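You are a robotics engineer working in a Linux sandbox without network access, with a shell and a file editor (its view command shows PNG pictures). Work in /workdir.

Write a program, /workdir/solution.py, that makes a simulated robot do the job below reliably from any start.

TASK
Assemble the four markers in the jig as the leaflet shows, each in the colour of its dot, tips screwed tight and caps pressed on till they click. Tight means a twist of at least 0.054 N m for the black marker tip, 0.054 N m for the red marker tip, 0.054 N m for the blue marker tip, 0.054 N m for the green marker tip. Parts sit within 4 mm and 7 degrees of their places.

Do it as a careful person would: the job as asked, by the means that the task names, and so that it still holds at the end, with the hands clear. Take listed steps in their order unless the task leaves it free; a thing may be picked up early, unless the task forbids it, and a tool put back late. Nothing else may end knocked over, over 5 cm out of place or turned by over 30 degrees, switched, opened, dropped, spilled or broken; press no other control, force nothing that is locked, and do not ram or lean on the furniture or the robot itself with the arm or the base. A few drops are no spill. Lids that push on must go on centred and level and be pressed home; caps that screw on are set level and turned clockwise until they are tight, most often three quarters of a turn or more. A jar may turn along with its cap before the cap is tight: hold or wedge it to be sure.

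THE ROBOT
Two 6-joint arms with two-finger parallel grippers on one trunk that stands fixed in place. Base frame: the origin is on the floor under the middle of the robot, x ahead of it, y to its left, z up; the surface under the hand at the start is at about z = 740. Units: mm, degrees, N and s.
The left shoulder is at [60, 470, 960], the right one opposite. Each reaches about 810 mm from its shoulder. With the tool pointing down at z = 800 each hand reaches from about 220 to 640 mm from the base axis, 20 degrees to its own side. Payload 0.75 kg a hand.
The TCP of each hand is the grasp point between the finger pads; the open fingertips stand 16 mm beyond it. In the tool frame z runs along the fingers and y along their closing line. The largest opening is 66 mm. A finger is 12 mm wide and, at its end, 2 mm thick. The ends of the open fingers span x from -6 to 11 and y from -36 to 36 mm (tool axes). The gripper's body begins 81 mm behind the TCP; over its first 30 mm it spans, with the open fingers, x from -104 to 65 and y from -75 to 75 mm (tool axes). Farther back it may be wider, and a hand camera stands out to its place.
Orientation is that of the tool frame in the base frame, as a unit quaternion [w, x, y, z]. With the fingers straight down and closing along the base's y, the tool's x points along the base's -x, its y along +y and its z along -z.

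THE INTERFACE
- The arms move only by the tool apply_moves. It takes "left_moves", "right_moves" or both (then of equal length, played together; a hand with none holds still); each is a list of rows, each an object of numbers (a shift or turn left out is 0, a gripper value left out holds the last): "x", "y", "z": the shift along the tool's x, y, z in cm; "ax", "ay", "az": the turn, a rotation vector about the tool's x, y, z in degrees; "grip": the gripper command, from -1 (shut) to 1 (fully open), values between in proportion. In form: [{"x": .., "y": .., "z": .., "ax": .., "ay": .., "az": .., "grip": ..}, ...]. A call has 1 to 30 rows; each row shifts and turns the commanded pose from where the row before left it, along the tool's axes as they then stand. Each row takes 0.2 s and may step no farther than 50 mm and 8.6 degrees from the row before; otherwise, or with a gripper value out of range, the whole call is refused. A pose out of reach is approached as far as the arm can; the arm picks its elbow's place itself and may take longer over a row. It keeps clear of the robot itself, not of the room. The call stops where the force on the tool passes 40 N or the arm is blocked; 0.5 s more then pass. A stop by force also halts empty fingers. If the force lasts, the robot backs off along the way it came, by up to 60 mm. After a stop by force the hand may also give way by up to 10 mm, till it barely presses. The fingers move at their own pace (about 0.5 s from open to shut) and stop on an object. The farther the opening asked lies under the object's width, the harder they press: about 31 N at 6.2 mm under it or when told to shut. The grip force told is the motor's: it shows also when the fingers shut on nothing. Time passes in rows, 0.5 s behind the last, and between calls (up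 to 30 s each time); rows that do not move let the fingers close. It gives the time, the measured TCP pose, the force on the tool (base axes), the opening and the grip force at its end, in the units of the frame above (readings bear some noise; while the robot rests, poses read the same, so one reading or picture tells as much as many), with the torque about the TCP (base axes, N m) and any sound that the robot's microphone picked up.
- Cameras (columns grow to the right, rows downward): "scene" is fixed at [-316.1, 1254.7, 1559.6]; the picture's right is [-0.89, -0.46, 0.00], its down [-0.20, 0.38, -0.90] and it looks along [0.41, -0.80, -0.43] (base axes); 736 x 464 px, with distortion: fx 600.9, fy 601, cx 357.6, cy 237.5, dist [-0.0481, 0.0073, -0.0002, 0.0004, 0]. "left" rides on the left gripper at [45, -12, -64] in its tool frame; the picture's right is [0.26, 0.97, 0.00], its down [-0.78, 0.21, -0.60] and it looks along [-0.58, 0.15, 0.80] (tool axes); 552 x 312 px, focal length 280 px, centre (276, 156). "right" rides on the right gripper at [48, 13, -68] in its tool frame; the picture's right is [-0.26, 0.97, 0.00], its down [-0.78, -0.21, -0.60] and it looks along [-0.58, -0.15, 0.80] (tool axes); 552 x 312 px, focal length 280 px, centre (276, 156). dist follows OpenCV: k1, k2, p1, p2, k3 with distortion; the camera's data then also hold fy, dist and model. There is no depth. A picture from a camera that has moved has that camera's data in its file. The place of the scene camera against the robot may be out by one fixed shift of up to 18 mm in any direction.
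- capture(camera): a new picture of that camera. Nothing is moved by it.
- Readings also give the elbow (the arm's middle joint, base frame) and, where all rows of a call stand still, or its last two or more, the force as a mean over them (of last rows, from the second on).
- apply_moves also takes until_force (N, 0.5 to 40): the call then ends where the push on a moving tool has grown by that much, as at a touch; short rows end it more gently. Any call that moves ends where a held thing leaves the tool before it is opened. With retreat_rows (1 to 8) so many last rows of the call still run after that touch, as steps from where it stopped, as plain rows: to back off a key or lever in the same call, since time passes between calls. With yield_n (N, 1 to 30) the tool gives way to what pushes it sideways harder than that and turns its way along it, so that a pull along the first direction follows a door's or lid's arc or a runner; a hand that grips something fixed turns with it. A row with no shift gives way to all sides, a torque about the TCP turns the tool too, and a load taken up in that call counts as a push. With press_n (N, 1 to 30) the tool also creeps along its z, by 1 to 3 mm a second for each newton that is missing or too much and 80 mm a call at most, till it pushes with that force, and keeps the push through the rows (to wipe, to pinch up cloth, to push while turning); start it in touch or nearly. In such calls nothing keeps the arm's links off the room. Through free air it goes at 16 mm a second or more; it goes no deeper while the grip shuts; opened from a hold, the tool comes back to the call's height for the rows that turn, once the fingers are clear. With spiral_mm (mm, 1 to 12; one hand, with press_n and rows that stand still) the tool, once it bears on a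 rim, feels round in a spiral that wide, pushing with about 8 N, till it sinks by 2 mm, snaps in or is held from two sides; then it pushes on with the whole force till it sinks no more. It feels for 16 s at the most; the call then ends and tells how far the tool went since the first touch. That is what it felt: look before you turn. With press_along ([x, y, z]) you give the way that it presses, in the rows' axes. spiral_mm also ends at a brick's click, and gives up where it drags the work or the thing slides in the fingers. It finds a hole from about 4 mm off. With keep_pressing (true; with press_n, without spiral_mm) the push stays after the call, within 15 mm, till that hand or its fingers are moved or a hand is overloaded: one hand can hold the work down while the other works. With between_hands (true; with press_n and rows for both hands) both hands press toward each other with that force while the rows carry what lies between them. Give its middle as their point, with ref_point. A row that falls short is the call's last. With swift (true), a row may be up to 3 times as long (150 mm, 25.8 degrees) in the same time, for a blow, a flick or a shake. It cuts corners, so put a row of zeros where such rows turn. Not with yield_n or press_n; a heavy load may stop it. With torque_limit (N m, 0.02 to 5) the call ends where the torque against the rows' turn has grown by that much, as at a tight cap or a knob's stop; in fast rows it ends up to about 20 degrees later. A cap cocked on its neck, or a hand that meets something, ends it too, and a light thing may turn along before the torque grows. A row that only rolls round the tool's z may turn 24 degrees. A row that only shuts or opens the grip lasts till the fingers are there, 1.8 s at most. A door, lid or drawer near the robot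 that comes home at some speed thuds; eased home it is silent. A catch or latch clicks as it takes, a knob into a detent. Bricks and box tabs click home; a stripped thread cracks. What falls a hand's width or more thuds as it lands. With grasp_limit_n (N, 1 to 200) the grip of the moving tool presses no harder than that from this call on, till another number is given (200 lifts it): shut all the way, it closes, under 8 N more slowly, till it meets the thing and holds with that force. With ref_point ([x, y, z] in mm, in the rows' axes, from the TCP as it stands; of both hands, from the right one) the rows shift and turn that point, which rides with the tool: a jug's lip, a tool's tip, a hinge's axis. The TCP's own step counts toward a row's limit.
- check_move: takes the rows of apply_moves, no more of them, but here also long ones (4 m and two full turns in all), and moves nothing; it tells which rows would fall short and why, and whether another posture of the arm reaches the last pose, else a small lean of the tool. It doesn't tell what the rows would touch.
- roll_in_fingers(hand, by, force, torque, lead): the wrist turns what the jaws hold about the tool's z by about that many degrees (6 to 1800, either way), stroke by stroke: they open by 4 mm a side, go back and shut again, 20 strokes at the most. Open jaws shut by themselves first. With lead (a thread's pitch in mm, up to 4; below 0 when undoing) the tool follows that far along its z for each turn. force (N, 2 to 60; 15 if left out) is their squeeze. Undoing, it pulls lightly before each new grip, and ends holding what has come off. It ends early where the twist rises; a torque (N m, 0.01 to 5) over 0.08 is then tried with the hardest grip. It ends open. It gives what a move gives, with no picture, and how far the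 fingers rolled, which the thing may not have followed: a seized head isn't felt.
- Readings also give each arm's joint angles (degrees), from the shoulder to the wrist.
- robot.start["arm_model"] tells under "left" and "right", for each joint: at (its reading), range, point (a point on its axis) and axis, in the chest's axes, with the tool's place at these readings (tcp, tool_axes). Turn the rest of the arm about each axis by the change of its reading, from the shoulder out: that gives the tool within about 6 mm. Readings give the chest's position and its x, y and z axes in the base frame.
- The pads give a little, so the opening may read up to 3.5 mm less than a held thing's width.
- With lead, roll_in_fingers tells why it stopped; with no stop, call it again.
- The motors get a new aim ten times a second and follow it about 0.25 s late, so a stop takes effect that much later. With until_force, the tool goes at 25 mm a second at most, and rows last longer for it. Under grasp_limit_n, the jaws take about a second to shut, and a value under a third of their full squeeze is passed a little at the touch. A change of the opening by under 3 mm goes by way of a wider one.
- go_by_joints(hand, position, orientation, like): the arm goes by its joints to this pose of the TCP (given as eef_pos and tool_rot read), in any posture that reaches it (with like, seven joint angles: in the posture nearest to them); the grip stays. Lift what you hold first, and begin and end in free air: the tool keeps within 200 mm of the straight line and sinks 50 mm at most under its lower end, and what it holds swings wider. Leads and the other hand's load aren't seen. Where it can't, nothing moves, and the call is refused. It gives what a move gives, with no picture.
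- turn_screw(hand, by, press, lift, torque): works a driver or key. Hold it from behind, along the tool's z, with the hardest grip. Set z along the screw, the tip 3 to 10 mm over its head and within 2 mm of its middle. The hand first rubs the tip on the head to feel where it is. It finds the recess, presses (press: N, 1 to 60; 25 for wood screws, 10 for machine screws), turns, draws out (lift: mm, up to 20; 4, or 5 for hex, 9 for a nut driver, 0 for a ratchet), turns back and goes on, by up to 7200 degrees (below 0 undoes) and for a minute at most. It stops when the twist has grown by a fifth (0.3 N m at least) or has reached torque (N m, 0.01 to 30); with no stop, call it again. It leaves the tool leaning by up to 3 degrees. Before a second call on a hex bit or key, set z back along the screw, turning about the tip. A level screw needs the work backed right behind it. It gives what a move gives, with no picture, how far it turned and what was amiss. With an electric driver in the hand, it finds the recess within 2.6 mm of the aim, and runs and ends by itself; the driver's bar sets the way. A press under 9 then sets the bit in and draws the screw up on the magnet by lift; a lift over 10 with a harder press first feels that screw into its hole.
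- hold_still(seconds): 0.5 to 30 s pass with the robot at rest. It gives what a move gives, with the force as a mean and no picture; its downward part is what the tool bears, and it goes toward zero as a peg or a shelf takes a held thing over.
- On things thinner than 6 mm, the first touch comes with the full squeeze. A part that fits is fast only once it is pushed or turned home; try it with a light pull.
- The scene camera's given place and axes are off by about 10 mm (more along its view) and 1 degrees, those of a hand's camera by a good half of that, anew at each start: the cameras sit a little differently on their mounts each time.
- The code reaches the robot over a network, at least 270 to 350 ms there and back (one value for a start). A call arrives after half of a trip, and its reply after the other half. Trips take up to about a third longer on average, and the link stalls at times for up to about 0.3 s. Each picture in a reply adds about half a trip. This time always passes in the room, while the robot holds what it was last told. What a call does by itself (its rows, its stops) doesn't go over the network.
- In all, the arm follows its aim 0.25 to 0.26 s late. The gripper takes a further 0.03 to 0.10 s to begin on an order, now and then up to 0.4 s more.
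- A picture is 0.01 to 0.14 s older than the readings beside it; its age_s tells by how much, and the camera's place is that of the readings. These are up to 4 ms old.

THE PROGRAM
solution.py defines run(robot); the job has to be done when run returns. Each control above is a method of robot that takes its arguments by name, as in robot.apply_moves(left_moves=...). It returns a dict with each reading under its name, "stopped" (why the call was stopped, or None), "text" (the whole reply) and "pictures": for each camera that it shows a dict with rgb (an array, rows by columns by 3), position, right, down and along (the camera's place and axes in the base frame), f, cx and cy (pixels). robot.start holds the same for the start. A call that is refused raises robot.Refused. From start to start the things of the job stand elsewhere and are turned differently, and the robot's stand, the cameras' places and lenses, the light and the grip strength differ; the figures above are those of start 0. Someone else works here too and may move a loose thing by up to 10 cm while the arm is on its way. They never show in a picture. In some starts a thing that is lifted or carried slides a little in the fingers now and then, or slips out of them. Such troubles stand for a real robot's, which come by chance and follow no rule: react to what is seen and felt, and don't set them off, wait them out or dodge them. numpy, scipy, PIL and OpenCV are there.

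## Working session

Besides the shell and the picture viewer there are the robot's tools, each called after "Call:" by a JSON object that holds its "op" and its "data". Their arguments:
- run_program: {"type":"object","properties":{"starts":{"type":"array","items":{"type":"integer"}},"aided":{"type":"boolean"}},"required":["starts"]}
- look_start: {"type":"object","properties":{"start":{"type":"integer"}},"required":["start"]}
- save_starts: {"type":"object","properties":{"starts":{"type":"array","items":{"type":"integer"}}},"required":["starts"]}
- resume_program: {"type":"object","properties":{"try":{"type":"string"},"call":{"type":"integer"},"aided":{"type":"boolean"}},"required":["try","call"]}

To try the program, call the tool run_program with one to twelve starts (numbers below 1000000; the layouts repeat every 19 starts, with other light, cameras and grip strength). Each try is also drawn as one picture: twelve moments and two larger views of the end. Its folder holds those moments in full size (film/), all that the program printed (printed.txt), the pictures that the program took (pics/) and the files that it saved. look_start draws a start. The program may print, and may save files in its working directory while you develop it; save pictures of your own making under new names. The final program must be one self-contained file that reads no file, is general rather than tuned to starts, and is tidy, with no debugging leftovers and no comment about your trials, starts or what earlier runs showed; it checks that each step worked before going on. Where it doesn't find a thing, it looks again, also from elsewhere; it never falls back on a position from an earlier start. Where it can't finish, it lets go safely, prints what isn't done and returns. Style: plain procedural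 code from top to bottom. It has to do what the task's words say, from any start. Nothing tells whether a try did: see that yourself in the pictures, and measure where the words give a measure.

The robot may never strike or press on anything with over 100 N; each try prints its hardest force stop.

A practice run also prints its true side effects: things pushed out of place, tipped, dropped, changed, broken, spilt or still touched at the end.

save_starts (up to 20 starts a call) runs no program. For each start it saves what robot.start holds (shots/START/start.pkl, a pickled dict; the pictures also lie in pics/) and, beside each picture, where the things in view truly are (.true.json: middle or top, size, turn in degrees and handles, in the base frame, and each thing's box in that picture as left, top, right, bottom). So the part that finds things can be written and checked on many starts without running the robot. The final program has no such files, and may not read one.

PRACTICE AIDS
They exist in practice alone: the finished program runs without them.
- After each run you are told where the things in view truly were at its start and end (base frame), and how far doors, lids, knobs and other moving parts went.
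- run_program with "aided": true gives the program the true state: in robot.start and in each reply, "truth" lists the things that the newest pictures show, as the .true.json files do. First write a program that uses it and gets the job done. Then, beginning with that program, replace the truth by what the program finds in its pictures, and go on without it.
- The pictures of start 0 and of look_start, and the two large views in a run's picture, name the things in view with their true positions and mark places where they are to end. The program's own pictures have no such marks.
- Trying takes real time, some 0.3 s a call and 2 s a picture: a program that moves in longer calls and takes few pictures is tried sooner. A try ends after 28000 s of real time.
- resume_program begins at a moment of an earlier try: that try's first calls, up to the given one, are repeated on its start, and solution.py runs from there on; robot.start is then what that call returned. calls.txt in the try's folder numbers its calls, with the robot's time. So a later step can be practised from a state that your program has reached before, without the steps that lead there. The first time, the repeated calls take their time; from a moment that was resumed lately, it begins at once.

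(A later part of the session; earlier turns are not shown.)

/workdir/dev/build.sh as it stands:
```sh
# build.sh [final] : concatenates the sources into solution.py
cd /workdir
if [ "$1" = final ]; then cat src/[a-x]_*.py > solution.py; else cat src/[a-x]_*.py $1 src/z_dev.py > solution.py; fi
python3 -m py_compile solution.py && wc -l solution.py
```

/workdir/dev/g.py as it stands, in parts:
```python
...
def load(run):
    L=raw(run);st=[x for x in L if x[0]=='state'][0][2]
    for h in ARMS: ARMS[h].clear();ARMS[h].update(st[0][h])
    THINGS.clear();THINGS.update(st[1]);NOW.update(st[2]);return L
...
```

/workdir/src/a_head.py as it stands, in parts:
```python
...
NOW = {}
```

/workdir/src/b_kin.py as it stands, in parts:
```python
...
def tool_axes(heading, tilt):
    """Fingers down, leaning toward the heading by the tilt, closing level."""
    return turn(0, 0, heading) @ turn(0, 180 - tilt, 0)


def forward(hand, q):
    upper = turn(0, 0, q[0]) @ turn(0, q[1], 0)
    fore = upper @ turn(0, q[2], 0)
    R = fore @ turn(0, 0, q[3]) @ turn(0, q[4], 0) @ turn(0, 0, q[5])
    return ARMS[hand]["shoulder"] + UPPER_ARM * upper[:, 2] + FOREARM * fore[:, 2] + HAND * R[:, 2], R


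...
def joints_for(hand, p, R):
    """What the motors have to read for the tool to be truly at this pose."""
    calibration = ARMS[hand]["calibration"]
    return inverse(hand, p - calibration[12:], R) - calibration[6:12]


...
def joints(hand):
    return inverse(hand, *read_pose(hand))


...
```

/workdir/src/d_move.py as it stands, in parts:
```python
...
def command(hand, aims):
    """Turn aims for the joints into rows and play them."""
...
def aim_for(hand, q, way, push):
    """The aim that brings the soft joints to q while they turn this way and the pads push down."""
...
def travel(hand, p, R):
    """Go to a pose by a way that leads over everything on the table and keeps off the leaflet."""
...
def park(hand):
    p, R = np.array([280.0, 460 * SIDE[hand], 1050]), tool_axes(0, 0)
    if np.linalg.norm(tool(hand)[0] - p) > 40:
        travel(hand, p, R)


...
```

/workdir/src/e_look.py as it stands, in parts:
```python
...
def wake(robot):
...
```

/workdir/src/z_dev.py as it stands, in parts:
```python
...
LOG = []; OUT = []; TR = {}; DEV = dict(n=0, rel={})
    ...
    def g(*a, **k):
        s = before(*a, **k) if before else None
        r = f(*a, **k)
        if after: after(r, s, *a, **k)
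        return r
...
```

```bash
cd /workdir; grep -v '!! None' runs/019_start30/out.txt | awk '/SCREW/{f=1} f' | grep -v 'settle' | cut -c1-175 | head -90
```

```text
 432  834.0 SCREW black-tip
 432  834.0  plan_strokes black-tip -> (14.6 left 30 (17.4 -92.6))
 435  839.5   sight black-tip True q0.71 [562.8 82.0 838.4] d [-0.3 -0.9 0.0] T [562, 78] z838 y-69 t0 rel 218 barrel y149 z756
 438  843.9   sight black-tip True q0.61 [563.2 82.2 838.1] d [0.3 0.2 -0.3] T [562, 78] z838 y-69 t0 rel 218 barrel y149 z756
 442  852.4   stroke 12 twist 0.0168 F [-9.2 6.1 15.0] off [-1.2 1.6 -1.1] dq [0.2 -0.4 1.1 -0.7 -0.3 0.8] w 20.2 27.2
 444  856.6   sight black-tip True q0.54 [561.9 80.7 837.7] d [-1.3 -1.5 -0.4] T [562, 78] z837 y-178 t0 rel 324 barrel y146 z756
 449  866.6   stroke 12 twist -0.0021 F [-7.2 6.3 14.7] off [-0.0 1.9 -1.3] dq [0.3 0.2 -0.1 -0.4 0.4 0.5] w 20 26.8
 451  870.9   sight black-tip True q0.64 [560.3 79.7 837.4] d [-1.6 -1.0 -0.3] T [562, 77] z837 y72 t0 rel 72 barrel y144 z756
 456  881.2   stroke 12 twist -0.00397 F [-6.8 7.2 14.5] off [0.7 4.9 -3.2] dq [0.6 -0.2 1.0 -0.6 -0.2 1.3] w 19.8 27.4
 458  885.5   sight black-tip True q0.64 [560.7 80.6 836.8] d [0.4 0.9 -0.6] T [562, 78] z836 y-47 t0 rel 186 barrel y139 z756
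 466  900.7   stroke 12 twist 0.0374 F [-9.3 6.9 15.3] off [1.1 2.1 -1.9] dq [0.4 0.2 0.1 -0.7 0.0 0.8] w 20.2 26.9
 468  905.0   sight black-tip True q0.63 [560.6 80.6 836.2] d [-0.0 0.0 -0.5] T [562, 78] z836 y-159 t0 rel 297 barrel y138 z756
 473  915.1   stroke 12 twist -0.0222 F [-7.2 6.6 14.1] off [1.3 3.8 -3.4] dq [0.5 0.2 0.4 -0.4 -0.0 0.8] w 20 26.4
 475  919.4   sight black-tip True q0.55 [561.2 80.4 835.7] d [0.5 -0.2 -0.5] T [562, 77] z836 y93 t0 rel 44 barrel y137 z756
 481  931.2   stroke 12 twist -0.0417 F [-7.6 7.2 16.2] off [0.4 2.9 -1.7] dq [0.4 0.0 0.3 -0.4 0.1 0.8] w 20 26.7
 483  935.5   sight black-tip True q0.63 [561.8 80.5 835.4] d [0.6 0.1 -0.3] T [562, 77] z835 y-18 t0 rel 153 barrel y135 z756
 487  944.4   stroke 12 twist 0.0324 F [-8.6 6.2 16.7] off [-0.1 1.7 -1.4] dq [0.3 -0.0 0.4 -0.5 -0.0 0.8] w 20 26.7
 489  948.8   sight black-tip True q0.60 [562.2 80.6 835.3] d [0.5 0.2 -0.2] T [562, 77] z835 y-132 t0 rel 266 barrel y134 z756
 494  959.2   stroke 12 twist -0.0172 F [-8.1 7.2 16.0] off [-0.7 3.0 -2.6] dq [0.3 0.1 0.3 -0.3 0.4 0.6] w 20.4 27.2
 496  963.5   sight black-tip True q0.57 [562.2 81.1 835.4] d [-0.0 0.4 0.1] T [562, 78] z834 y117 t0 rel 15 barrel y132 z756
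 500  971.9   stroke 12 twist 0.0797 F [-8.0 6.5 16.3] off [-0.7 3.0 -3.0] dq [0.2 -0.4 1.2 -0.2 -0.4 0.5] w 19.8 27.6
 502  976.3   sight black-tip True q0.54 [561.9 80.4 835.2] d [-0.3 -0.7 -0.2] T [561, 77] z834 y11 t0 rel 39 barrel y50 z756
 505  979.7 !! stopped in row 8 (left hand): the held thing left the tool; the commanded pose is now the measured one {'stopped in row 8 (left hand)': 'the held thing left the
 506  983.3   stroke 25 twist None F [8.9 -9.2 1.7] off [-4.5 -5.8 -0.7] dq [-16.8 0.6 -1.1 56.4 0.8 -139.8] w 20 26.9
 508  989.5   sight black-tip True q0.63 [562.1 82.1 835.3] d [0.2 1.7 0.2] T [562, 78] z834 y11 t0 rel 39 barrel y50 z756
 515  999.3 !! stopped in row 8 (left hand): the held thing left the tool; the commanded pose is now the measured one {'stopped in row 8 (left hand)': 'the held thing left the
 516 1002.8   stroke 25 twist None F [-8.0 9.8 0.1] off [-4.4 -4.7 -1.0] dq [-16.8 0.3 -0.5 56.6 0.5 -140.0] w 20.2 26.9
 518 1008.9   sight black-tip True q0.56 [561.7 82.0 835.1] d [-0.4 -0.1 -0.2] T [561, 78] z834 y11 t0 rel 39 barrel y50 z756
 521 1012.2 !! stopped in row 8 (left hand): the held thing left the tool; the commanded pose is now the measured one {'stopped in row 8 (left hand)': 'the held thing left the
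 522 1015.8   stroke 25 twist None F [-5.9 7.3 -0.5] off [-3.5 -4.8 1.3] dq [-16.7 0.6 -1.4 56.5 1.2 -140.3] w 20 26.6
 524 1021.8   sight black-tip True q0.58 [562.5 81.3 835.3] d [0.8 -0.7 0.2] T [562, 78] z834 y6 t0 rel 38 barrel y44 z756
 528 1026.8 !! stopped in row 7 (left hand): the held thing left the tool; the commanded pose is now the measured one {'stopped in row 7 (left hand)': 'the held thing left the
 529 1030.1   stroke 25 twist None F [-13.2 14.2 -0.8] off [-3.8 -4.8 -0.2] dq [-16.8 0.5 -1.0 56.7 0.8 -140.1] w 20 27.3
 532 1039.0   sight black-tip True q0.70 [562.7 82.2 835.3] d [0.2 0.9 0.0] T [562, 78] z834 y11 t0 rel 39 barrel y50 z756
 532 1039.0 FIT red-tip
 532 1039.0  plan_move red-tip -> (right <h15 t30> <h45 t30> None)
 536 1051.5   sight red-tip True q0.71 [666.1 -366.4 740.7] d [0.6 -0.3 0.7] T [659, -370] z740 y52 t0 
 541 1059.3   sight red-tip True q0.49 [667.3 -362.9 742.1] d [1.2 3.4 1.4] T [661, -367] z740 y52 t0 
 547 1070.1  pick right red-tip <h15 t30> -> True
 547 1070.1  insert right red-tip <h45 t30>
 549 1076.1   held red-tip True q0.71 [9.7 -0.3 22.3] d [0.5 -0.3 -1.3] dpitch -1.6 mid [534.2 27.3 897.6] T [531, 22] z872 y82 t1
 549 1076.1   sight red-barrel True q0.58 [550.4 7.9 756.1] d [-0.1 -1.1 0.1] T [548, 4] z756 y-91 t0 
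 558 1091.6   touch [0.1 -1.0 1.6] F [-7.3 -7.6 -2.4]
 559 1093.4   touch [0.8 -0.2 5.6] F [-7.7 -8.6 -1.2]
 562 1097.1   sight red-tip True q0.79 [550.3 7.6 838.2] d [-0.1 -0.3 0.1] T [548, 4] z838 y83 t0 rel 186 barrel y-91 z756
 562 1097.1 SCREW red-tip
 562 1097.1  plan_strokes red-tip -> (20.4 right 45 (84.3 4.26))
 565 1102.2   sight red-tip True q0.85 [550.9 7.5 838.3] d [0.6 -0.1 0.1] T [548, 4] z838 y83 t0 rel 186 barrel y-91 z756
 569 1108.5   sight red-tip True q0.69 [550.9 6.7 838.5] d [-0.0 -0.8 0.1] T [548, 4] z838 y83 t0 rel 186 barrel y-91 z756
 573 1116.2   stroke 12 twist -0.342 F [-6.9 -8.0 16.5] off [-2.1 -0.9 -1.1] dq [0.1 -0.7 1.6 -0.6 -0.7 0.4] w 20.2 27
 575 1119.8   sight red-tip True q0.65 [551.6 7.9 838.2] d [0.7 1.1 -0.3] T [549, 4] z838 y0 t0 rel 266 barrel y-94 z756
 583 1134.2   stroke 12 twist -0.26 F [-5.9 -8.6 16.2] off [-2.4 0.5 -2.4] dq [0.1 -0.5 1.2 0.1 -0.8 -0.3] w 20 27.3
 585 1137.8   sight red-tip True q0.75 [551.7 7.4 838.2] d [0.1 -0.5 -0.0] T [549, 4] z837 y-76 t0 rel 337 barrel y-99 z756
 592 1150.6   stroke 12 twist -0.163 F [-4.7 -6.6 15.4] off [-1.9 0.4 -1.5] dq [0.2 -0.2 0.7 -0.2 -0.3 -0.5] w 20 27.2
 594 1154.3   sight red-tip True q0.66 [551.8 7.2 838.1] d [0.1 -0.2 -0.1] T [549, 5] z837 y-158 t0 rel 57 barrel y-101 z756
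 599 1164.0   stroke 12 twist -0.164 F [-6.7 -8.5 15.4] off [-2.4 -0.3 -1.9] dq [0.0 -0.5 1.1 0.2 -0.5 -0.8] w 20.2 27.3
 601 1167.7   sight red-tip True q0.70 [551.7 6.6 837.8] d [-0.1 -0.6 -0.2] T [549, 4] z837 y121 t0 rel 137 barrel y-102 z756
 605 1175.5   stroke 12 twist -0.245 F [-5.7 -8.7 15.8] off [-2.3 -0.4 -1.4] dq [0.1 -0.7 1.7 -0.3 -1.0 0.0] w 20 27
 607 1179.4   sight red-tip True q0.64 [551.1 6.5 837.5] d [-0.6 -0.1 -0.3] T [549, 4] z836 y47 t0 rel 210 barrel y-103 z756
 613 1190.9   stroke 12 twist -0.248 F [-6.9 -9.5 14.3] off [-2.9 -0.1 -2.9] dq [0.2 -0.3 1.1 -0.3 -0.4 -0.2] w 20 26.8
 615 1194.5   sight red-tip True q0.67 [551.6 6.2 837.1] d [0.4 -0.4 -0.4] T [549, 4] z836 y-37 t0 rel 293 barrel y-104 z756
 621 1205.5   stroke 12 twist -0.207 F [-7.5 -8.8 16.9] off [-2.0 -0.7 -1.3] dq [0.0 -0.6 1.3 0.0 -0.6 -0.7] w 20.4 26.9
 623 1209.2   sight red-tip True q0.66 [551.6 6.6 836.8] d [0.0 0.5 -0.3] T [549, 4] z836 y-117 t0 rel 13 barrel y-104 z756
 629 1220.4   stroke 12 twist -0.231 F [-6.7 -10.0 16.2] off [-1.8 0.9 -0.7] dq [0.2 -0.0 0.1 0.1 0.1 -1.0] w 20 26.7
 631 1224.0   sight red-tip True q0.70 [551.7 6.7 836.4] d [0.1 0.0 -0.4] T [549, 4] z835 y166 t0 rel 90 barrel y-104 z756
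 636 1233.4   stroke 12 twist -0.185 F [-6.0 -8.9 16.2] off [-2.3 0.1 -1.2] dq [0.1 -0.6 1.4 -0.1 -0.8 -0.6] w 20 26.6
 638 1237.0   sight red-tip True q0.62 [551.4 5.0 836.0] d [-0.3 -1.7 -0.4] T [549, 4] z835 y83 t0 rel 174 barrel y-103 z756
 643 1246.5   stroke 12 twist -0.168 F [-6.9 -7.9 16.5] off [-3.0 0.2 -2.7] dq [0.2 -0.5 1.5 -0.2 -0.8 -0.3] w 20.4 26.7
 645 1250.2   sight red-tip True q0.68 [550.9 5.0 835.7] d [-0.5 -0.0 -0.3] T [549, 4] z835 y4 t0 rel 252 barrel y-104 z756
 649 1258.3   stroke 12 twist -0.212 F [-6.2 -8.6 15.4] off [-3.7 0.8 -2.9] dq [0.2 -0.5 1.5 -0.1 -0.8 -0.2] w 20 26.7
 651 1261.9   sight red-tip True q0.71 [551.4 5.2 835.6] d [0.5 0.2 -0.1] T [549, 4] z834 y-73 t0 rel 328 barrel y-105 z756
 657 1273.0   stroke 12 twist -0.153 F [-6.0 -8.3 17.0] off [-2.2 1.2 -0.6] dq [0.1 -0.3 0.6 0.1 -0.4 -0.8] w 20 27
 659 1276.6   sight red-tip True q0.67 [551.0 5.2 835.6] d [-0.3 0.1 0.0] T [549, 4] z834 y-152 t0 rel 2 barrel y-150 z756
 662 1280.0 !! stopped in row 6 (right hand): the held thing left the tool; the commanded pose is now the measured one {'stopped in row 6 (right hand)': 'the held thing left t
 663 1283.2   stroke 25 twist None F [-9.9 -7.8 -1.0] off [6.5 -6.6 -1.1] dq [-18.9 0.0 0.2 84.4 -0.2 -136.5] w 20.2 27
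 665 1288.4   sight red-tip False q0.02 [551.0 5.2 835.6] d [0.0 0.0 0.0] T [542, 11] z834 y-161 t6 rel 1 barrel y-160 z756
 677 1308.0   stroke 25 twist None F [17.3 -6.7 0.2] off [12.6 -13.6 0.0] dq [-19.7 0.0 -0.1 84.4 0.2 -136.2] w 32 0.1
 678 1308.0 !! stopped in row 22 (right hand): the force on the tool passed its limit at 40 N (the readings are from after the stop); the commanded pose is now the measured on
 679 1313.2   sight red-tip False q0.14 [551.0 5.2 835.6] d [0.0 0.0 0.0] T [557, 13] z833 y-168 t8 rel 7 barrel y-161 z755
 691 1334.2   stroke 25 twist None F [-18.4 -6.1 3.6] off [2.8 -1.1 3.7] dq [-18.4 -0.1 -0.3 84.7 0.0 -136.4] w 29 0
 693 1339.6   sight red-tip False q0.28 [551.0 5.2 835.6] d [0.0 0.0 0.0] T [556, 1] z833 y-166 t5 rel 6 barrel y-160 z755
 700 1349.9 !! stopped in row 6 (right hand): the held thing left the tool; the commanded pose is now the measured one {'stops so far': '1, the hardest at 40 N', 'stopped in r
 701 1353.1   stroke 25 twist None F [3.3 2.5 -0.4] off [6.4 -6.7 -0.6] dq [-18.9 -0.0 0.1 84.2 -0.2 -136.6] w 19.8 26.8
 703 1358.3   sight red-tip True q0.60 [546.7 5.6 835.4] d [-4.4 0.3 -0.2] T [544, 2] z833 y-171 t6 rel 6 barrel y-165 z755
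 709 1368.1   stroke 25 twist None F [-0.9 -1.6 -0.5] off [4.6 -8.1 -8.7] dq [-19.0 -0.1 1.6 85.6 -1.2 -138.5] w 34 0.1
 711 1373.3   sight red-tip True q0.46 [544.0 8.6 835.1] d [-2.7 3.0 -0.3] T [541, 5] z833 y-172 t5 rel 6 barrel y-166 z755
 719 1385.2 !! stopped in row 6 (right hand): the held thing left the tool; the commanded pose is now the measured one {'stops so far': '1, the hardest at 40 N', 'stopped in r
 720 1388.3   stroke 25 twist None F [-4.7 -3.7 -0.9] off [6.8 -7.1 -1.3] dq [-19.1 -0.7 1.6 85.4 -1.6 -138.2] w 19.4 27.2
 723 1396.2   sight red-tip True q0.80 [547.7 14.0 835.2] d [3.7 5.4 0.1] T [545, 11] z834 y-172 t0 rel 6 barrel y-166 z756
 723 1396.2 FIT blue-tip
```

```bash
cd /workdir; cat > dev/u1.py <<'E'
exec(open('/workdir/dev/g.py').read())
run=sys.argv[1];a,b=int(sys.argv[2]),int(sys.argv[3])
L=load(run)
for x in L:
    if x[0]=='follow' and a<=x[1]<=b:
        q0,bi,f=x[3];P=x[4]
        print(x[1],len(P),'want',P[-1]-q0,'got',x[5]-q0,'bias',bi,'fr',f)
E
python3 dev/u1.py 019_start28 279 290; echo; python3 dev/u1.py 019_start28 138 149
```

```text
279 3 want [-0.53 -1.12  7.51  0.54 -7.1  -0.37] got [-0.55 -1.08  7.78  0.42 -7.17 -0.47] bias [-0.11  0.47  0.13 -0.18 -0.15  0.04] fr [0.11 0.68 0.61 0.54 0.45 0.25]
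280 1 want [ 0.02  0.72  1.1   0.13 -2.06  0.1 ] got [-0.05  0.56  1.12 -0.07 -1.83 -0.03] bias [-0.1   0.45 -0.01 -0.12 -0.12  0.08] fr [0.11 0.68 0.59 0.55 0.44 0.25]
281 1 want [ 0.07  0.16 -0.02  0.2  -0.23  0.13] got [ 0.01  0.81 -0.58  0.3  -0.36  0.29] bias [-0.1   0.53 -0.01 -0.03 -0.23  0.13] fr [0.11 0.7  0.58 0.56 0.46 0.25]
282 1 want [ 0.06 -0.65  0.57 -0.1   0.14 -0.16] got [-0.06 -0.38 -0.01 -0.34  0.64 -0.34] bias [-0.08  0.2   0.02 -0.08 -0.16  0.06] fr [0.11 0.64 0.58 0.55 0.45 0.24]
283 1 want [ 0.12 -0.27  0.58  0.24 -0.51  0.17] got [-0.01 -0.35  0.73  0.23 -0.66  0.29] bias [-0.06  0.07  0.31 -0.01 -0.39  0.14] fr [0.11 0.67 0.63 0.55 0.42 0.23]
284 1 want [ 0.14  0.09 -0.15  0.01  0.15 -0.12] got [ 0.04 -0.05 -0.46 -0.1   0.1  -0.18] bias [-0.    0.11  0.23 -0.   -0.32  0.09] fr [0.12 0.66 0.62 0.55 0.41 0.22]
285 1 want [0.09 0.14 0.31 0.11 0.05 0.06] got [0.08 0.12 0.53 0.13 0.01 0.04] bias [ 0.04  0.15  0.38  0.   -0.29  0.11] fr [0.12 0.66 0.59 0.55 0.41 0.21]
286 1 want [ 0.01  0.02 -0.22 -0.02  0.04  0.02] got [-0.    0.01 -0.4   0.01  0.03 -0.  ] bias [ 0.04  0.16  0.27 -0.   -0.29  0.11] fr [0.12 0.66 0.58 0.55 0.41 0.21]
287 1 want [ 0.02  0.01  0.18 -0.03  0.    0.02] got [-0.01 -0.07  0.37 -0.12  0.02  0.03] bias [ 0.04  0.16  0.36 -0.01 -0.29  0.12] fr [0.12 0.66 0.56 0.55 0.41 0.21]
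288 1 want [ 0.02  0.08 -0.19  0.09 -0.02 -0.  ] got [ 0.03  0.07 -0.51  0.12  0.11  0.  ] bias [ 0.04  0.17  0.27  0.   -0.29  0.12] fr [0.12 0.66 0.55 0.55 0.41 0.21]
289 1 want [-0.01  0.    0.32 -0.03 -0.12 -0.  ] got [-0.01 -0.09  1.16 -0.09 -0.5  -0.1 ] bias [ 0.04  0.17  0.43 -0.01 -0.29  0.12] fr [0.12 0.66 0.52 0.54 0.41 0.21]

138 5 want [  4.6    8.32 -14.38  -5.01   6.9    7.22] got [  4.52   8.25 -15.62  -4.44   7.48   6.53] bias [ 0.    0.25  0.01  0.35 -0.44 -0.48] fr [0.09 0.62 0.3  0.29 0.24 0.11]
139 2 want [ 0.08  0.7   2.7  -0.48 -2.66  0.53] got [ 0.05  0.77  2.14 -0.19 -2.47  0.42] bias [ 0.04  0.29  0.51  0.06 -0.73 -0.14] fr [0.1  0.63 0.22 0.33 0.2  0.17]
140 1 want [ 0.03 -0.07  0.56 -0.29 -0.19  0.11] got [ 0.08  0.16  0.02 -0.55  0.12  0.25] bias [ 0.05  0.25  0.79 -0.08 -0.82 -0.08] fr [0.1  0.63 0.27 0.36 0.21 0.18]
141 1 want [-0.05 -0.22  0.54  0.27 -0.31 -0.14] got [-0.05 -0.14  0.79  0.64 -0.63 -0.19] bias [ 0.04  0.2   1.07  0.06 -0.98 -0.14] fr [0.1  0.63 0.31 0.33 0.24 0.17]
142 1 want [ 0.   -0.09 -0.24 -0.37  0.32  0.05] got [-0.   -0.    0.2  -0.7   0.01  0.08] bias [ 0.04  0.16  0.95 -0.13 -0.81 -0.11] fr [0.1  0.64 0.29 0.3  0.21 0.17]
143 1 want [ 0.   -0.09 -0.44  0.33  0.31 -0.04] got [ 0.02  0.06 -0.22  0.84  0.19 -0.04] bias [ 0.04  0.13  0.73  0.04 -0.66 -0.12] fr [0.1  0.64 0.33 0.28 0.24 0.17]
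144 1 want [-0.02 -0.15 -0.22 -0.5   0.12  0.01] got [ 0.   -0.49 -0.07 -0.64 -0.08 -0.01] bias [ 0.04  0.09  0.62 -0.22 -0.6  -0.12] fr [0.1  0.64 0.34 0.24 0.25 0.17]
145 1 want [-0.02  0.34 -0.15  0.13  0.2   0.02] got [-0.02  0.64 -0.81  0.3   0.9  -0.08] bias [ 0.04  0.26  0.54 -0.15 -0.52 -0.12] fr [0.1  0.61 0.35 0.23 0.26 0.17]
146 1 want [-0.01 -0.3   0.66 -0.17 -0.7   0.1 ] got [-0.02 -0.24  0.95 -0.25 -1.01  0.07] bias [ 0.04  0.11  0.87 -0.23 -0.87 -0.11] fr [0.1  0.59 0.3  0.22 0.2  0.17]
147 1 want [ 0.01 -0.06 -0.3   0.08  0.31  0.03] got [ 0.02  0.03 -0.73  0.22  0.57 -0.03] bias [ 0.04  0.08  0.72 -0.19 -0.71 -0.11] fr [0.1  0.6  0.28 0.21 0.18 0.17]
148 1 want [-0.01 -0.09  0.44 -0.14 -0.26  0.06] got [-0.   -0.04 -0.07 -0.33 -0.07  0.02] bias [ 0.04  0.06  0.94 -0.22 -0.84 -0.1 ] fr [0.1  0.6  0.24 0.21 0.15 0.17]
```

```bash
cd /workdir; cat > dev/e1.py <<'E'


def run(robot):
    wake(robot)
    hand = "left"
    park("right")
    p, R = np.array([500., 150, 870]), tool_axes(-30, 0)
    travel(hand, p, R)
    q = joints_for(hand, p, R)
    def note(tag, aim):
        LOG.append((tag, DEV['n'], aim.copy(), joints(hand), NOW['reading']['left_joint angles'], NOW['reading']['clock']))
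    a = aim_for(hand, q, 0, 0)
    for i in range(12):
        command(hand, [a + 1, a + 2, a + 3, a + 3, a + 2, a + 1, a + .5, a, a, a]); note('A', a)
    for i in range(10):
        command(hand, [a]); note('B', a)
    for i in range(12):
        command(hand, [a - 1, a - 2, a - 3, a - 3, a - 2, a - 1, a - .5, a, a, a]); note('C', a)
    f = np.array([0.3, 1.5, 0.7, 0.4, 0.5, 0.3])
    for i in range(12):
        command(hand, [a + f * s for s in (2, 2, -1.6, -1.6, 1.3, 1.3, -1, -1, .8, .8, -.6, -.6, .4, .4, -.2, -.2, 0)]); note('D', a)
    for k, tag in enumerate('XYZ'):
        for i in list(range(1, 21)) + [10, 0]:
            b = aim_for(hand, joints_for(hand, p + 0.5 * i * np.eye(3)[k], R), 0, 0)
            command(hand, [b]); note(tag, b)
E
sh dev/build.sh dev/e1.py
```

```text
1240 solution.py
```

Call:
{"op": "run_program", "data": {"starts": [28], "aided": true}}

```text
start 28: the program ran to its end; ended at 208 s after 114 calls; force stops 0; side effects: none; picture: runs/020_start28/film.png
truly, at the start (base frame, mm): marker jig middle [500.0, 60.0, 761.0], turned -90.0 degrees; black band barrel middle [396.0, 88.0, 779.0], turned -44.0 degrees; black ink core middle [497.0, 373.0, 789.0], turned -94.0 degrees; red band barrel middle [670.0, 268.0, 779.0], turned 75.0 degrees; red ink core middle [491.0, 269.0, 789.0], turned -94.0 degrees; blue band barrel middle [583.0, 328.0, 779.0], turned 55.0 degrees; blue ink core middle [501.0, 425.0, 789.0], turned -94.0 degrees; green band barrel middle [429.0, 561.0, 779.0], turned -13.0 degrees; green ink core middle [494.0, 321.0, 789.0], turned -94.0 degrees; black marker tip middle [357.0, -392.0, 766.0], turned 31.0 degrees; black marker cap middle [614.0, -223.0, 760.0], turned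 134.0 degrees; red marker tip middle [617.0, -310.0, 766.0], turned -153.0 degrees; red marker cap middle [348.0, -72.0, 760.0], turned -147.0 degrees; blue marker tip middle [702.0, -365.0, 766.0], turned 149.0 degrees; blue marker cap middle [642.0, 74.0, 760.0], turned 6.0 degrees; green marker tip middle [368.0, -135.0, 766.0], turned 85.0 degrees
truly, at the end (base frame, mm): marker jig middle [500.0, 60.0, 761.0], turned -90.0 degrees; black band barrel middle [396.0, 88.0, 779.0], turned -44.0 degrees; black ink core middle [497.0, 373.0, 789.0], turned -94.0 degrees; red band barrel middle [670.0, 268.0, 779.0], turned 75.0 degrees; red ink core middle [491.0, 269.0, 789.0], turned -94.0 degrees; blue band barrel middle [583.0, 328.0, 779.0], turned 55.0 degrees; blue ink core middle [501.0, 425.0, 789.0], turned -94.0 degrees; green band barrel middle [429.0, 561.0, 779.0], turned -13.0 degrees; green ink core middle [494.0, 321.0, 789.0], turned -94.0 degrees; black marker tip middle [357.0, -392.0, 766.0], turned 31.0 degrees; black marker cap middle [614.0, -223.0, 760.0], turned 134.0 degrees; red marker tip middle [617.0, -310.0, 766.0], turned -153.0 degrees; red marker cap middle [348.0, -72.0, 760.0], turned -147.0 degrees; blue marker tip middle [702.0, -365.0, 766.0], turned 149.0 degrees; blue marker cap middle [642.0, 74.0, 760.0], turned 6.0 degrees; green marker tip middle [368.0, -135.0, 766.0], turned 85.0 degrees
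```

```bash
cd /workdir; cat > dev/u2.py <<'E'
exec(open('/workdir/dev/g.py').read())
L=load(sys.argv[1])
for x in L:
    if len(x[0])==1 and x[0] in sys.argv[2]:
        p0,R0=forward('left',x[2]);p,R=forward('left',x[3])
        print(x[0],x[1],f'{x[5]:.1f}','dq',x[3]-x[2],'dp',(p-p0).round(1),'p',p.round(1),'drot',Rotation.from_matrix(R@R0.T).as_rotvec(degrees=True))
E
python3 dev/u2.py 020_start28 ABCDZ
```

```text
A 3 9.9 dq [0.09 1.91 0.38 0.09 0.19 0.23] dp [ -3.7   4.1 -20. ] p [497.7 153.2 859.5] drot [ 1.53  1.96 -0.16]
A 4 12.8 dq [-0.03  2.19 -0.28  0.15  0.72  0.07] dp [ -3.6   2.9 -19.3] p [497.8 152.  860.2] drot [ 1.66  2.04 -0.13]
A 5 15.6 dq [0.11 1.96 0.17 0.13 0.24 0.36] dp [ -2.9   4.  -19.4] p [498.5 153.1 860.1] drot [ 1.5   1.84 -0.27]
A 6 18.4 dq [0.17 1.96 0.23 0.05 0.4  0.32] dp [ -3.4   4.7 -19.7] p [498.  153.8 859.8] drot [ 1.56  2.07 -0.16]
A 7 21.2 dq [0.07 1.89 0.55 0.09 0.04 0.32] dp [ -4.    4.1 -20.7] p [497.4 153.2 858.8] drot [ 1.53  1.95 -0.27]
A 8 24.0 dq [ 0.09  2.05 -0.03 -0.13  0.37  0.28] dp [ -3.3   2.9 -19.3] p [498.1 152.  860.2] drot [ 1.3   2.01 -0.16]
A 9 26.9 dq [ 0.08  1.93  0.07 -0.06  0.55  0.22] dp [ -3.9   3.5 -18.6] p [497.5 152.6 860.9] drot [ 1.44  2.09 -0.13]
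A 10 29.7 dq [ 0.03  2.05 -0.01 -0.17  0.46  0.21] dp [ -4.    2.6 -19.4] p [497.4 151.7 860.1] drot [ 1.33  2.12 -0.13]
A 11 32.5 dq [ 0.21  2.28 -0.52 -0.31  0.45  0.3 ] dp [ -1.6   2.4 -19. ] p [499.8 151.5 860.5] drot [ 1.05  1.96 -0.03]
A 12 35.3 dq [ 0.01  2.26 -0.26  0.09  0.48  0.26] dp [ -3.    2.7 -20.1] p [498.4 151.8 859.4] drot [ 1.53  1.95 -0.27]
A 13 38.1 dq [ 0.17  1.8   0.43 -0.2   0.02  0.23] dp [ -3.4   3.6 -19.2] p [498.  152.7 860.3] drot [ 1.16  1.93 -0.02]
A 14 41.0 dq [0.18 1.81 0.64 0.09 0.02 0.29] dp [ -3.6   5.1 -20.4] p [497.8 154.2 859.1] drot [ 1.52  1.95 -0.13]
B 15 42.0 dq [ 0.2   1.72  0.71  0.02 -0.1   0.22] dp [ -3.4   4.9 -19.9] p [498.  154.  859.6] drot [ 1.38  1.87 -0.02]
B 16 43.0 dq [ 0.2   1.61  0.76 -0.05 -0.19  0.24] dp [ -3.3   4.6 -19.1] p [498.1 153.7 860.4] drot [ 1.24  1.79 -0.02]
B 17 44.0 dq [ 0.19  1.66  0.56 -0.05 -0.04  0.22] dp [ -3.1   4.3 -18.6] p [498.3 153.4 860.9] drot [ 1.24  1.79 -0.02]
B 18 45.0 dq [ 0.18  1.63  0.57 -0.   -0.12  0.32] dp [ -2.8   4.2 -18.3] p [498.6 153.3 861.2] drot [ 1.21  1.68 -0.13]
B 19 46.0 dq [ 0.17  1.54  0.64  0.04 -0.22  0.29] dp [ -2.7   4.1 -17.9] p [498.7 153.2 861.6] drot [ 1.18  1.57 -0.13]
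B 20 47.1 dq [ 0.16  1.51  0.65  0.04 -0.19  0.29] dp [ -2.8   4.1 -17.6] p [498.6 153.2 861.9] drot [ 1.18  1.57 -0.13]
B 21 48.1 dq [ 0.15  1.53  0.53  0.04 -0.09  0.28] dp [ -2.7   3.9 -17.2] p [498.7 153.  862.3] drot [ 1.18  1.57 -0.13]
B 22 49.1 dq [ 0.15  1.46  0.59 -0.03 -0.24  0.29] dp [ -2.6   3.5 -16.9] p [498.8 152.6 862.6] drot [ 1.04  1.49 -0.13]
B 23 50.1 dq [ 0.14  1.49  0.47 -0.03 -0.14  0.28] dp [ -2.5   3.3 -16.5] p [498.9 152.4 863. ] drot [ 1.04  1.49 -0.13]
B 24 51.1 dq [ 0.13  1.41  0.53  0.01 -0.23  0.26] dp [ -2.3   3.3 -16.1] p [499.1 152.4 863.4] drot [ 1.01  1.38 -0.13]
C 25 53.9 dq [-0.18 -0.48 -0.23 -0.33 -0.53  0.05] dp [ 1.2 -4.4  5.9] p [502.6 144.7 885.4] drot [-1.   -0.81 -0.17]
C 26 56.7 dq [ 0.02 -0.43 -0.48 -0.39 -0.22  0.37] dp [ 2.2 -3.   6.7] p [503.6 146.1 886.2] drot [-0.96 -0.7  -0.28]
C 27 59.5 dq [-0.   -0.42 -0.06 -0.43 -0.55  0.25] dp [ 1.4 -2.8  4.4] p [502.8 146.3 883.9] drot [-0.94 -0.59 -0.17]
C 28 62.3 dq [-0.03 -0.31 -0.02 -0.42 -0.69  0.2 ] dp [ 1.4 -3.1  3.2] p [502.8 146.  882.7] drot [-0.94 -0.59 -0.14]
C 29 65.2 dq [ 0.01 -0.28 -0.29 -0.42 -0.45  0.12] dp [ 1.9 -3.   4.3] p [503.3 146.1 883.8] drot [-0.94 -0.59 -0.03]
C 30 68.0 dq [-0.17 -0.34 -0.21 -0.38 -0.59  0.07] dp [ 1.1 -4.4  4.4] p [502.5 144.7 883.9] drot [-0.97 -0.7  -0.17]
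C 31 70.8 dq [-0.22  0.07 -0.61 -0.35 -0.34 -0.01] dp [ 1.2 -4.9  2.6] p [502.6 144.2 882.1] drot [-0.79 -0.51 -0.14]
C 32 73.6 dq [-0.07 -0.1  -0.59 -0.49 -0.49  0.06] dp [ 2.3 -4.5  4.1] p [503.7 144.6 883.6] drot [-1.08 -0.67 -0.03]
C 33 76.4 dq [ 0.01 -0.23 -0.09 -0.32 -0.66  0.21] dp [ 1.9 -2.6  2.8] p [503.3 146.5 882.3] drot [-0.82 -0.62 -0.14]
C 34 79.3 dq [-0.17 -0.13 -0.38 -0.05 -0.5  -0.14] dp [ 1.9 -3.6  3.3] p [503.3 145.5 882.8] drot [-0.63 -0.79 -0.02]
C 35 82.1 dq [-0.02 -0.06 -0.54 -0.31 -0.38  0.06] dp [ 2.4 -3.3  3.5] p [503.8 145.8 883. ] drot [-0.83 -0.62 -0.03]
C 36 85.0 dq [-0.03  0.05 -0.36 -0.35 -0.57  0.07] dp [ 2.  -3.3  1.5] p [503.4 145.8 881. ] drot [-0.8  -0.51 -0.03]
D 37 89.6 dq [-0.05  0.79  0.08 -0.27 -0.37  0.14] dp [-1.  -1.  -7.9] p [500.4 148.1 871.6] drot [ 0.08  0.56 -0.14]
D 38 94.2 dq [-0.    0.86  0.38 -0.27 -0.74  0.33] dp [ -0.9  -0.5 -10.1] p [500.5 148.6 869.4] drot [ 0.08  0.56 -0.28]
D 39 98.8 dq [-0.1   0.75 -0.62 -0.21 -0.1  -0.04] dp [ 0.7 -2.6 -3.9] p [502.1 146.5 875.6] drot [-0.15  0.15 -0.02]
D 40 103.5 dq [-0.03  1.02 -0.51 -0.27 -0.01  0.16] dp [-0.  -1.5 -7.1] p [501.4 147.6 872.4] drot [ 0.08  0.56 -0.14]
D 41 108.2 dq [-0.11  0.92  0.25 -0.12 -0.74  0.08] dp [ -0.8  -1.2 -10. ] p [500.6 147.9 869.5] drot [ 0.17  0.42 -0.16]
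D 42 112.8 dq [-0.17  0.61 -0.55 -0.38 -0.22 -0.29] dp [ 0.2 -3.8 -2.9] p [501.6 145.3 876.6] drot [-0.4  0.1  0.2]
D 43 117.4 dq [-0.02  0.87 -0.52 -0.17 -0.43 -0.07] dp [ 1.7 -2.1 -5.6] p [503.1 147.  873.9] drot [-0.18  0.04  0.09]
D 44 122.0 dq [ 0.04  1.16 -0.23 -0.31 -0.32  0.27] dp [-0.  -0.8 -9.8] p [501.4 148.3 869.7] drot [ 0.11  0.67 -0.17]
D 45 126.6 dq [-0.16  1.28 -0.07 -0.16 -0.67  0.15] dp [ -0.6  -2.1 -11.8] p [500.8 147.  867.7] drot [ 0.2   0.53 -0.27]
D 46 131.2 dq [-0.13  1.07 -0.17 -0.34 -0.55 -0.26] dp [-0.5 -2.6 -9.3] p [500.9 146.5 870.2] drot [-0.06  0.48  0.2 ]
D 47 136.0 dq [-0.23  1.35 -0.51 -0.16 -0.3  -0.17] dp [ -0.5  -3.  -10.2] p [500.9 146.1 869.3] drot [ 0.19  0.53 -0.02]
D 48 140.7 dq [-0.09  1.32 -0.44 -0.27 -0.37  0.11] dp [  0.1  -2.2 -10.2] p [501.5 146.9 869.3] drot [ 0.08  0.56 -0.14]
Z 93 186.7 dq [ 0.11  0.68  0.3  -0.34 -0.63  0.35] dp [-0.2 -0.  -8. ] p [501.2 149.1 872. ] drot [-0.06  0.48 -0.17]
Z 94 187.7 dq [ 0.12  0.73  0.25 -0.38 -0.52  0.37] dp [-0.4  0.1 -8.2] p [501.  149.2 872.3] drot [-0.03  0.59 -0.17]
Z 95 188.8 dq [ 0.1   0.74  0.29 -0.38 -0.57  0.35] dp [-0.5 -0.  -8.5] p [500.9 149.1 872.5] drot [-0.03  0.59 -0.17]
Z 96 189.8 dq [ 0.12  0.76  0.3  -0.38 -0.61  0.36] dp [-0.4  0.1 -8.8] p [501.  149.2 872.7] drot [-0.03  0.59 -0.17]
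Z 97 190.8 dq [ 0.11  0.79  0.31 -0.38 -0.64  0.36] dp [-0.4 -0.  -9.1] p [501.  149.1 872.9] drot [-0.03  0.59 -0.17]
Z 98 191.8 dq [ 0.1   0.88  0.18 -0.36 -0.35  0.44] dp [-0.9  0.3 -9.3] p [500.5 149.4 873.2] drot [ 0.14  0.78 -0.28]
Z 99 192.8 dq [ 0.09  0.94  0.16 -0.36 -0.39  0.44] dp [-0.8  0.2 -9.8] p [500.6 149.3 873.2] drot [ 0.14  0.78 -0.28]
Z 100 193.8 dq [ 0.11  0.84  0.4  -0.42 -0.68  0.47] dp [ -0.8   0.1 -10.1] p [500.6 149.2 873.4] drot [ 0.    0.7  -0.28]
Z 101 194.9 dq [ 0.1   0.87  0.41 -0.42 -0.71  0.46] dp [ -0.8  -0.  -10.4] p [500.6 149.1 873.6] drot [ 0.    0.7  -0.28]
Z 102 195.9 dq [ 0.09  0.86  0.43 -0.36 -0.58  0.43] dp [ -1.2   0.3 -10.4] p [500.2 149.5 874.1] drot [ 0.14  0.78 -0.28]
Z 103 196.9 dq [ 0.08  0.88  0.41 -0.36 -0.58  0.43] dp [ -1.2   0.2 -10.5] p [500.2 149.4 874.5] drot [ 0.14  0.78 -0.28]
Z 104 197.9 dq [ 0.07  0.92  0.43 -0.35 -0.64  0.31] dp [ -1.1   0.1 -11. ] p [500.2 149.3 874.5] drot [ 0.14  0.78 -0.17]
Z 105 198.9 dq [ 0.06  0.95  0.44 -0.35 -0.67  0.3 ] dp [ -1.1   0.  -11.3] p [500.2 149.2 874.7] drot [ 0.14  0.78 -0.17]
Z 106 199.9 dq [ 0.05  0.94  0.5  -0.35 -0.72  0.29] dp [ -1.2   0.  -11.5] p [500.1 149.2 875. ] drot [ 0.14  0.78 -0.17]
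Z 107 201.0 dq [ 0.06  1.    0.41 -0.4  -0.59  0.3 ] dp [ -1.4   0.  -11.6] p [499.9 149.2 875.4] drot [ 0.17  0.89 -0.17]
Z 108 202.0 dq [ 0.04  0.95  0.54 -0.35 -0.77  0.28] dp [ -1.3  -0.1 -11.8] p [500.  149.1 875.7] drot [ 0.14  0.78 -0.17]
Z 109 203.0 dq [ 0.03  0.98  0.54 -0.35 -0.81  0.27] dp [ -1.3  -0.2 -12.1] p [500.  149.  875.9] drot [ 0.14  0.78 -0.17]
Z 110 204.0 dq [ 0.05  1.    0.57 -0.35 -0.86  0.28] dp [ -1.2  -0.1 -12.5] p [500.1 149.1 876. ] drot [ 0.14  0.78 -0.17]
Z 111 205.0 dq [ 0.07  1.09  0.45 -0.44 -0.61  0.32] dp [ -1.6   0.1 -12.7] p [499.7 149.3 876.3] drot [ 0.2   1.   -0.17]
Z 112 206.0 dq [ 0.05  0.98  0.67 -0.4  -0.83  0.29] dp [ -1.7   0.1 -12.8] p [499.6 149.3 876.7] drot [ 0.17  0.89 -0.17]
Z 113 207.0 dq [ 0.03  0.67  0.2  -0.35 -0.16  0.27] dp [-1.6  0.  -7.4] p [499.8 149.2 877.1] drot [ 0.14  0.78 -0.17]
Z 114 208.1 dq [ 0.03  0.5  -0.55 -0.36  0.15  0.27] dp [ 0.5 -1.5 -1.9] p [501.9 147.6 877.6] drot [-0.23  0.29 -0.17]
```

```bash
cd /workdir; cat > dev/u2.py <<'E'
exec(open('/workdir/dev/g.py').read())
L=load(sys.argv[1])
for x in L:
    if len(x[0])==1 and x[0] in sys.argv[2]:
        j=np.array(x[4])[[0,1,3,4,5,6]]
        p0,R0=forward('left',x[2]);p,R=forward('left',x[3])
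        print(x[0],x[1],f'{x[5]:.1f}','dq',x[3]-x[2],'read',j,'read-ik',j-x[3],'dp',forward('left',j)[0]-p)
E
python3 dev/u2.py 020_start28 ABC; python3 - <<'E'
import pickle
L=pickle.load(open('/workdir/runs/020_start28/log.pkl','rb'))
print([x for x in L if x[0]=='apply_moves'][5][2]['text'])
E
```

```text
A 3 9.9 dq [0.09 1.91 0.38 0.09 0.19 0.23] read [35.9 44.8 59.1 -0.1 77.4  5.7] read-ik [ 71.82 -11.25  11.34  -0.19  -0.18  11.48] dp [-30.67 610.92  45.74]
A 4 12.8 dq [-0.03  2.19 -0.28  0.15  0.72  0.07] read [36.  45.1 58.3 -0.1 78.2  5.9] read-ik [ 72.04 -11.23  11.2   -0.25   0.1   11.84] dp [-30.72 613.24  46.48]
A 5 15.6 dq [0.11 1.96 0.17 0.13 0.24 0.36] read [35.9 45.  58.6 -0.1 77.8  5.7] read-ik [ 71.79 -11.09  11.05  -0.23   0.17  11.36] dp [-30.84 611.48  45.92]
A 6 18.4 dq [0.17 1.96 0.23 0.05 0.4  0.32] read [35.8 44.9 58.8 -0.1 77.8  5.6] read-ik [ 71.64 -11.2   11.19  -0.15   0.02  11.29] dp [-30.52 609.57  46.1 ]
A 7 21.2 dq [0.07 1.89 0.55 0.09 0.04 0.32] read [35.9 44.9 59.  -0.1 77.5  5.7] read-ik [ 71.84 -11.13  11.07  -0.19   0.08  11.39] dp [-30.35 610.94  46.07]
A 8 24.0 dq [ 0.09  2.05 -0.03 -0.13  0.37  0.28] read [35.9 45.  58.6  0.2 77.8  5.7] read-ik [ 71.82 -11.19  11.24   0.33   0.04  11.43] dp [-31.04 613.4   45.82]
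A 9 26.9 dq [ 0.08  1.93  0.07 -0.06  0.55  0.22] read [35.9 44.8 58.8  0.  77.9  5.7] read-ik [ 71.83 -11.27  11.35   0.06  -0.03  11.49] dp [-30.94 611.6   45.88]
A 10 29.7 dq [ 0.03  2.05 -0.01 -0.17  0.46  0.21] read [36.  45.  58.6  0.2 77.9  5.8] read-ik [ 71.97 -11.19  11.22   0.37   0.06  11.61] dp [-31.14 614.21  45.93]
A 11 32.5 dq [ 0.21  2.28 -0.52 -0.31  0.45  0.3 ] read [35.8 45.2 58.1  0.3 77.8  5.7] read-ik [ 71.59 -11.22  11.24   0.61  -0.03  11.41] dp [-30.67 614.74  46.27]
A 12 35.3 dq [ 0.01  2.26 -0.26  0.09  0.48  0.26] read [36.  45.2 58.2  0.  78.1  5.7] read-ik [ 72.   -11.2   11.08  -0.09   0.24  11.45] dp [-30.93 614.14  46.89]
A 13 38.1 dq [ 0.17  1.8   0.43 -0.2   0.02  0.23] read [35.8 44.8 58.9  0.2 77.5  5.8] read-ik [ 71.64 -11.13  11.09   0.4    0.09  11.58] dp [-30.57 611.89  45.95]
A 14 41.0 dq [0.18 1.81 0.64 0.09 0.02 0.29] read [35.8 44.7 59.3  0.  77.4  5.7] read-ik [ 71.63 -11.25  11.27  -0.09  -0.01  11.42] dp [-31.15 608.98  46.02]
B 15 42.0 dq [ 0.2   1.72  0.71  0.02 -0.1   0.22] read [35.8 44.7 59.3  0.  77.3  5.7] read-ik [ 71.61 -11.16  11.21  -0.02   0.02  11.5 ] dp [-31.07 609.39  45.51]
B 16 43.0 dq [ 0.2   1.61  0.76 -0.05 -0.19  0.24] read [35.8 44.6 59.2  0.  77.3  5.7] read-ik [ 71.6  -11.15  11.06   0.05   0.1   11.48] dp [-30.71 610.02  46.09]
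B 17 44.0 dq [ 0.19  1.66  0.56 -0.05 -0.04  0.22] read [35.8 44.6 59.2  0.  77.3  5.7] read-ik [ 71.62 -11.2   11.26   0.05  -0.04  11.49] dp [-30.91 610.32  45.59]
B 18 45.0 dq [ 0.18  1.63  0.57 -0.   -0.12  0.32] read [35.8 44.6 59.2  0.  77.3  5.7] read-ik [ 71.62 -11.16  11.25   0.     0.04  11.39] dp [-31.21 610.42  45.29]
B 19 46.0 dq [ 0.17  1.54  0.64  0.04 -0.22  0.29] read [35.9 44.5 59.1  0.  77.3  5.7] read-ik [ 71.74 -11.18  11.08  -0.04   0.13  11.42] dp [-31.36 611.56  46.27]
B 20 47.1 dq [ 0.16  1.51  0.65  0.04 -0.19  0.29] read [35.9 44.5 59.1  0.  77.3  5.7] read-ik [ 71.75 -11.15  11.07  -0.04   0.11  11.43] dp [-31.26 611.56  45.97]
B 21 48.1 dq [ 0.15  1.53  0.53  0.04 -0.09  0.28] read [35.9 44.5 59.1  0.  77.3  5.7] read-ik [ 71.76 -11.17  11.19  -0.04   0.01  11.44] dp [-31.36 611.76  45.57]
B 22 49.1 dq [ 0.15  1.46  0.59 -0.03 -0.24  0.29] read [35.9 44.4 59.1  0.  77.3  5.7] read-ik [ 71.76 -11.2   11.13   0.03   0.15  11.42] dp [-31.39 612.22  46.14]
B 23 50.1 dq [ 0.14  1.49  0.47 -0.03 -0.14  0.28] read [35.9 44.4 59.1  0.  77.2  5.7] read-ik [ 71.77 -11.23  11.25   0.03  -0.05  11.44] dp [-31.21 612.62  45.74]
B 24 51.1 dq [ 0.13  1.41  0.53  0.01 -0.23  0.26] read [35.9 44.4 59.   0.  77.2  5.7] read-ik [ 71.77 -11.15  11.09  -0.01   0.05  11.45] dp [-31.03 612.9   45.84]
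C 25 53.9 dq [-0.18 -0.48 -0.23 -0.33 -0.53  0.05] read [36.2 42.5 58.2  0.3 77.   6. ] read-ik [ 72.39 -11.16  11.05   0.64   0.15  11.96] dp [-32.08 626.92  44.8 ]
C 26 56.7 dq [ 0.02 -0.43 -0.48 -0.39 -0.22  0.37] read [36.  42.6 57.9  0.4 77.3  5.7] read-ik [ 71.99 -11.11  11.     0.79   0.13  11.34] dp [-32.04 624.5   44.65]
C 27 59.5 dq [-0.   -0.42 -0.06 -0.43 -0.55  0.25] read [36.  42.4 58.7  0.4 76.8  5.8] read-ik [ 72.01 -11.32  11.38   0.83  -0.04  11.56] dp [-32.63 623.28  44.58]
C 28 62.3 dq [-0.03 -0.31 -0.02 -0.42 -0.69  0.2 ] read [36.1 42.7 58.4  0.4 76.9  5.8] read-ik [ 72.13 -11.12  11.04   0.82   0.21  11.62] dp [-32.49 624.79  44.68]
C 29 65.2 dq [ 0.01 -0.28 -0.29 -0.42 -0.45  0.12] read [36.  42.7 58.2  0.3 77.   5.9] read-ik [ 72.   -11.16  11.11   0.72   0.07  11.79] dp [-31.82 624.02  44.62]
C 30 68.0 dq [-0.17 -0.34 -0.21 -0.38 -0.59  0.07] read [36.2 42.6 58.4  0.4 76.8  5.9] read-ik [ 72.38 -11.2   11.23   0.78   0.01  11.84] dp [-32.39 627.04  44.38]
C 31 70.8 dq [-0.22  0.07 -0.61 -0.35 -0.34 -0.01] read [36.2 43.1 57.8  0.4 77.2  6. ] read-ik [ 72.42 -11.11  11.03   0.75   0.15  12.02] dp [-31.67 628.14  44.84]
C 32 73.6 dq [-0.07 -0.1  -0.59 -0.49 -0.49  0.06] read [36.1 42.9 57.9  0.4 77.   5.9] read-ik [ 72.17 -11.14  11.1    0.89   0.11  11.86] dp [-31.95 627.24  44.62]
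C 33 76.4 dq [ 0.01 -0.23 -0.09 -0.32 -0.66  0.21] read [36.  42.8 58.3  0.3 76.9  5.8] read-ik [ 72.   -11.11  11.01   0.62   0.17  11.6 ] dp [-31.95 623.53  44.72]
C 34 79.3 dq [-0.17 -0.13 -0.38 -0.05 -0.5  -0.14] read [36.2 42.8 58.1  0.1 77.   6.1] read-ik [ 72.38 -11.21  11.09   0.15   0.12  12.25] dp [-32.15 625.74  45.25]
C 35 82.1 dq [-0.02 -0.06 -0.54 -0.31 -0.38  0.06] read [36.  42.9 58.   0.3 77.   5.9] read-ik [ 72.03 -11.18  11.16   0.61  -0.    11.85] dp [-31.69 624.78  44.69]
C 36 85.0 dq [-0.03  0.05 -0.36 -0.35 -0.57  0.07] read [36.  42.9 58.3  0.4 76.8  5.9] read-ik [ 72.04 -11.29  11.28   0.76  -0.02  11.85] dp [-32.01 624.67  45.14]
clock: 18.4
left_eef_pos: [498.0, 153.8, 859.8]
left_tool_rot: [-0.012, 0.26, 0.965, 0.005]
left_ft_force: [0.4, 0.6, -4.3]
left_mean force: [0.7, -0.35, -4.01]
left_moment: [0.08, -0.01, -0.03]
left_grip_width: 66.0
left_grip_force: 0.1
left_joint angles: [35.8, 44.9, 0.0, 58.8, -0.1, 77.8, 5.6]
left_elbow: [266.2, 321.0, 1130.9]
right_eef_pos: [278.9, -460.4, 1046.8]
right_tool_rot: [-0.003, 0.0, 1.0, 0.009]
right_ft_force: [-1.0, -0.2, -1.4]
right_mean force: [-0.32, 0.27, -1.79]
right_moment: [-0.07, -0.21, -0.01]
right_grip_width: 66.0
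right_grip_force: 0.1
right_joint angles: [1.6, -26.3, 0.0, 118.0, 1.0, 88.7, 1.5]
right_elbow: [-19.0, -472.0, 1254.9]
left joints allow a turn about the tool's z of: [180.0, -170.0]
chest position: [-0.0, -0.1, 960.0]
chest axes: [[1.0, 0.0, 0.0], [0.0, 1.0, 0.0], [0.0, 0.0, 1.0]]
```

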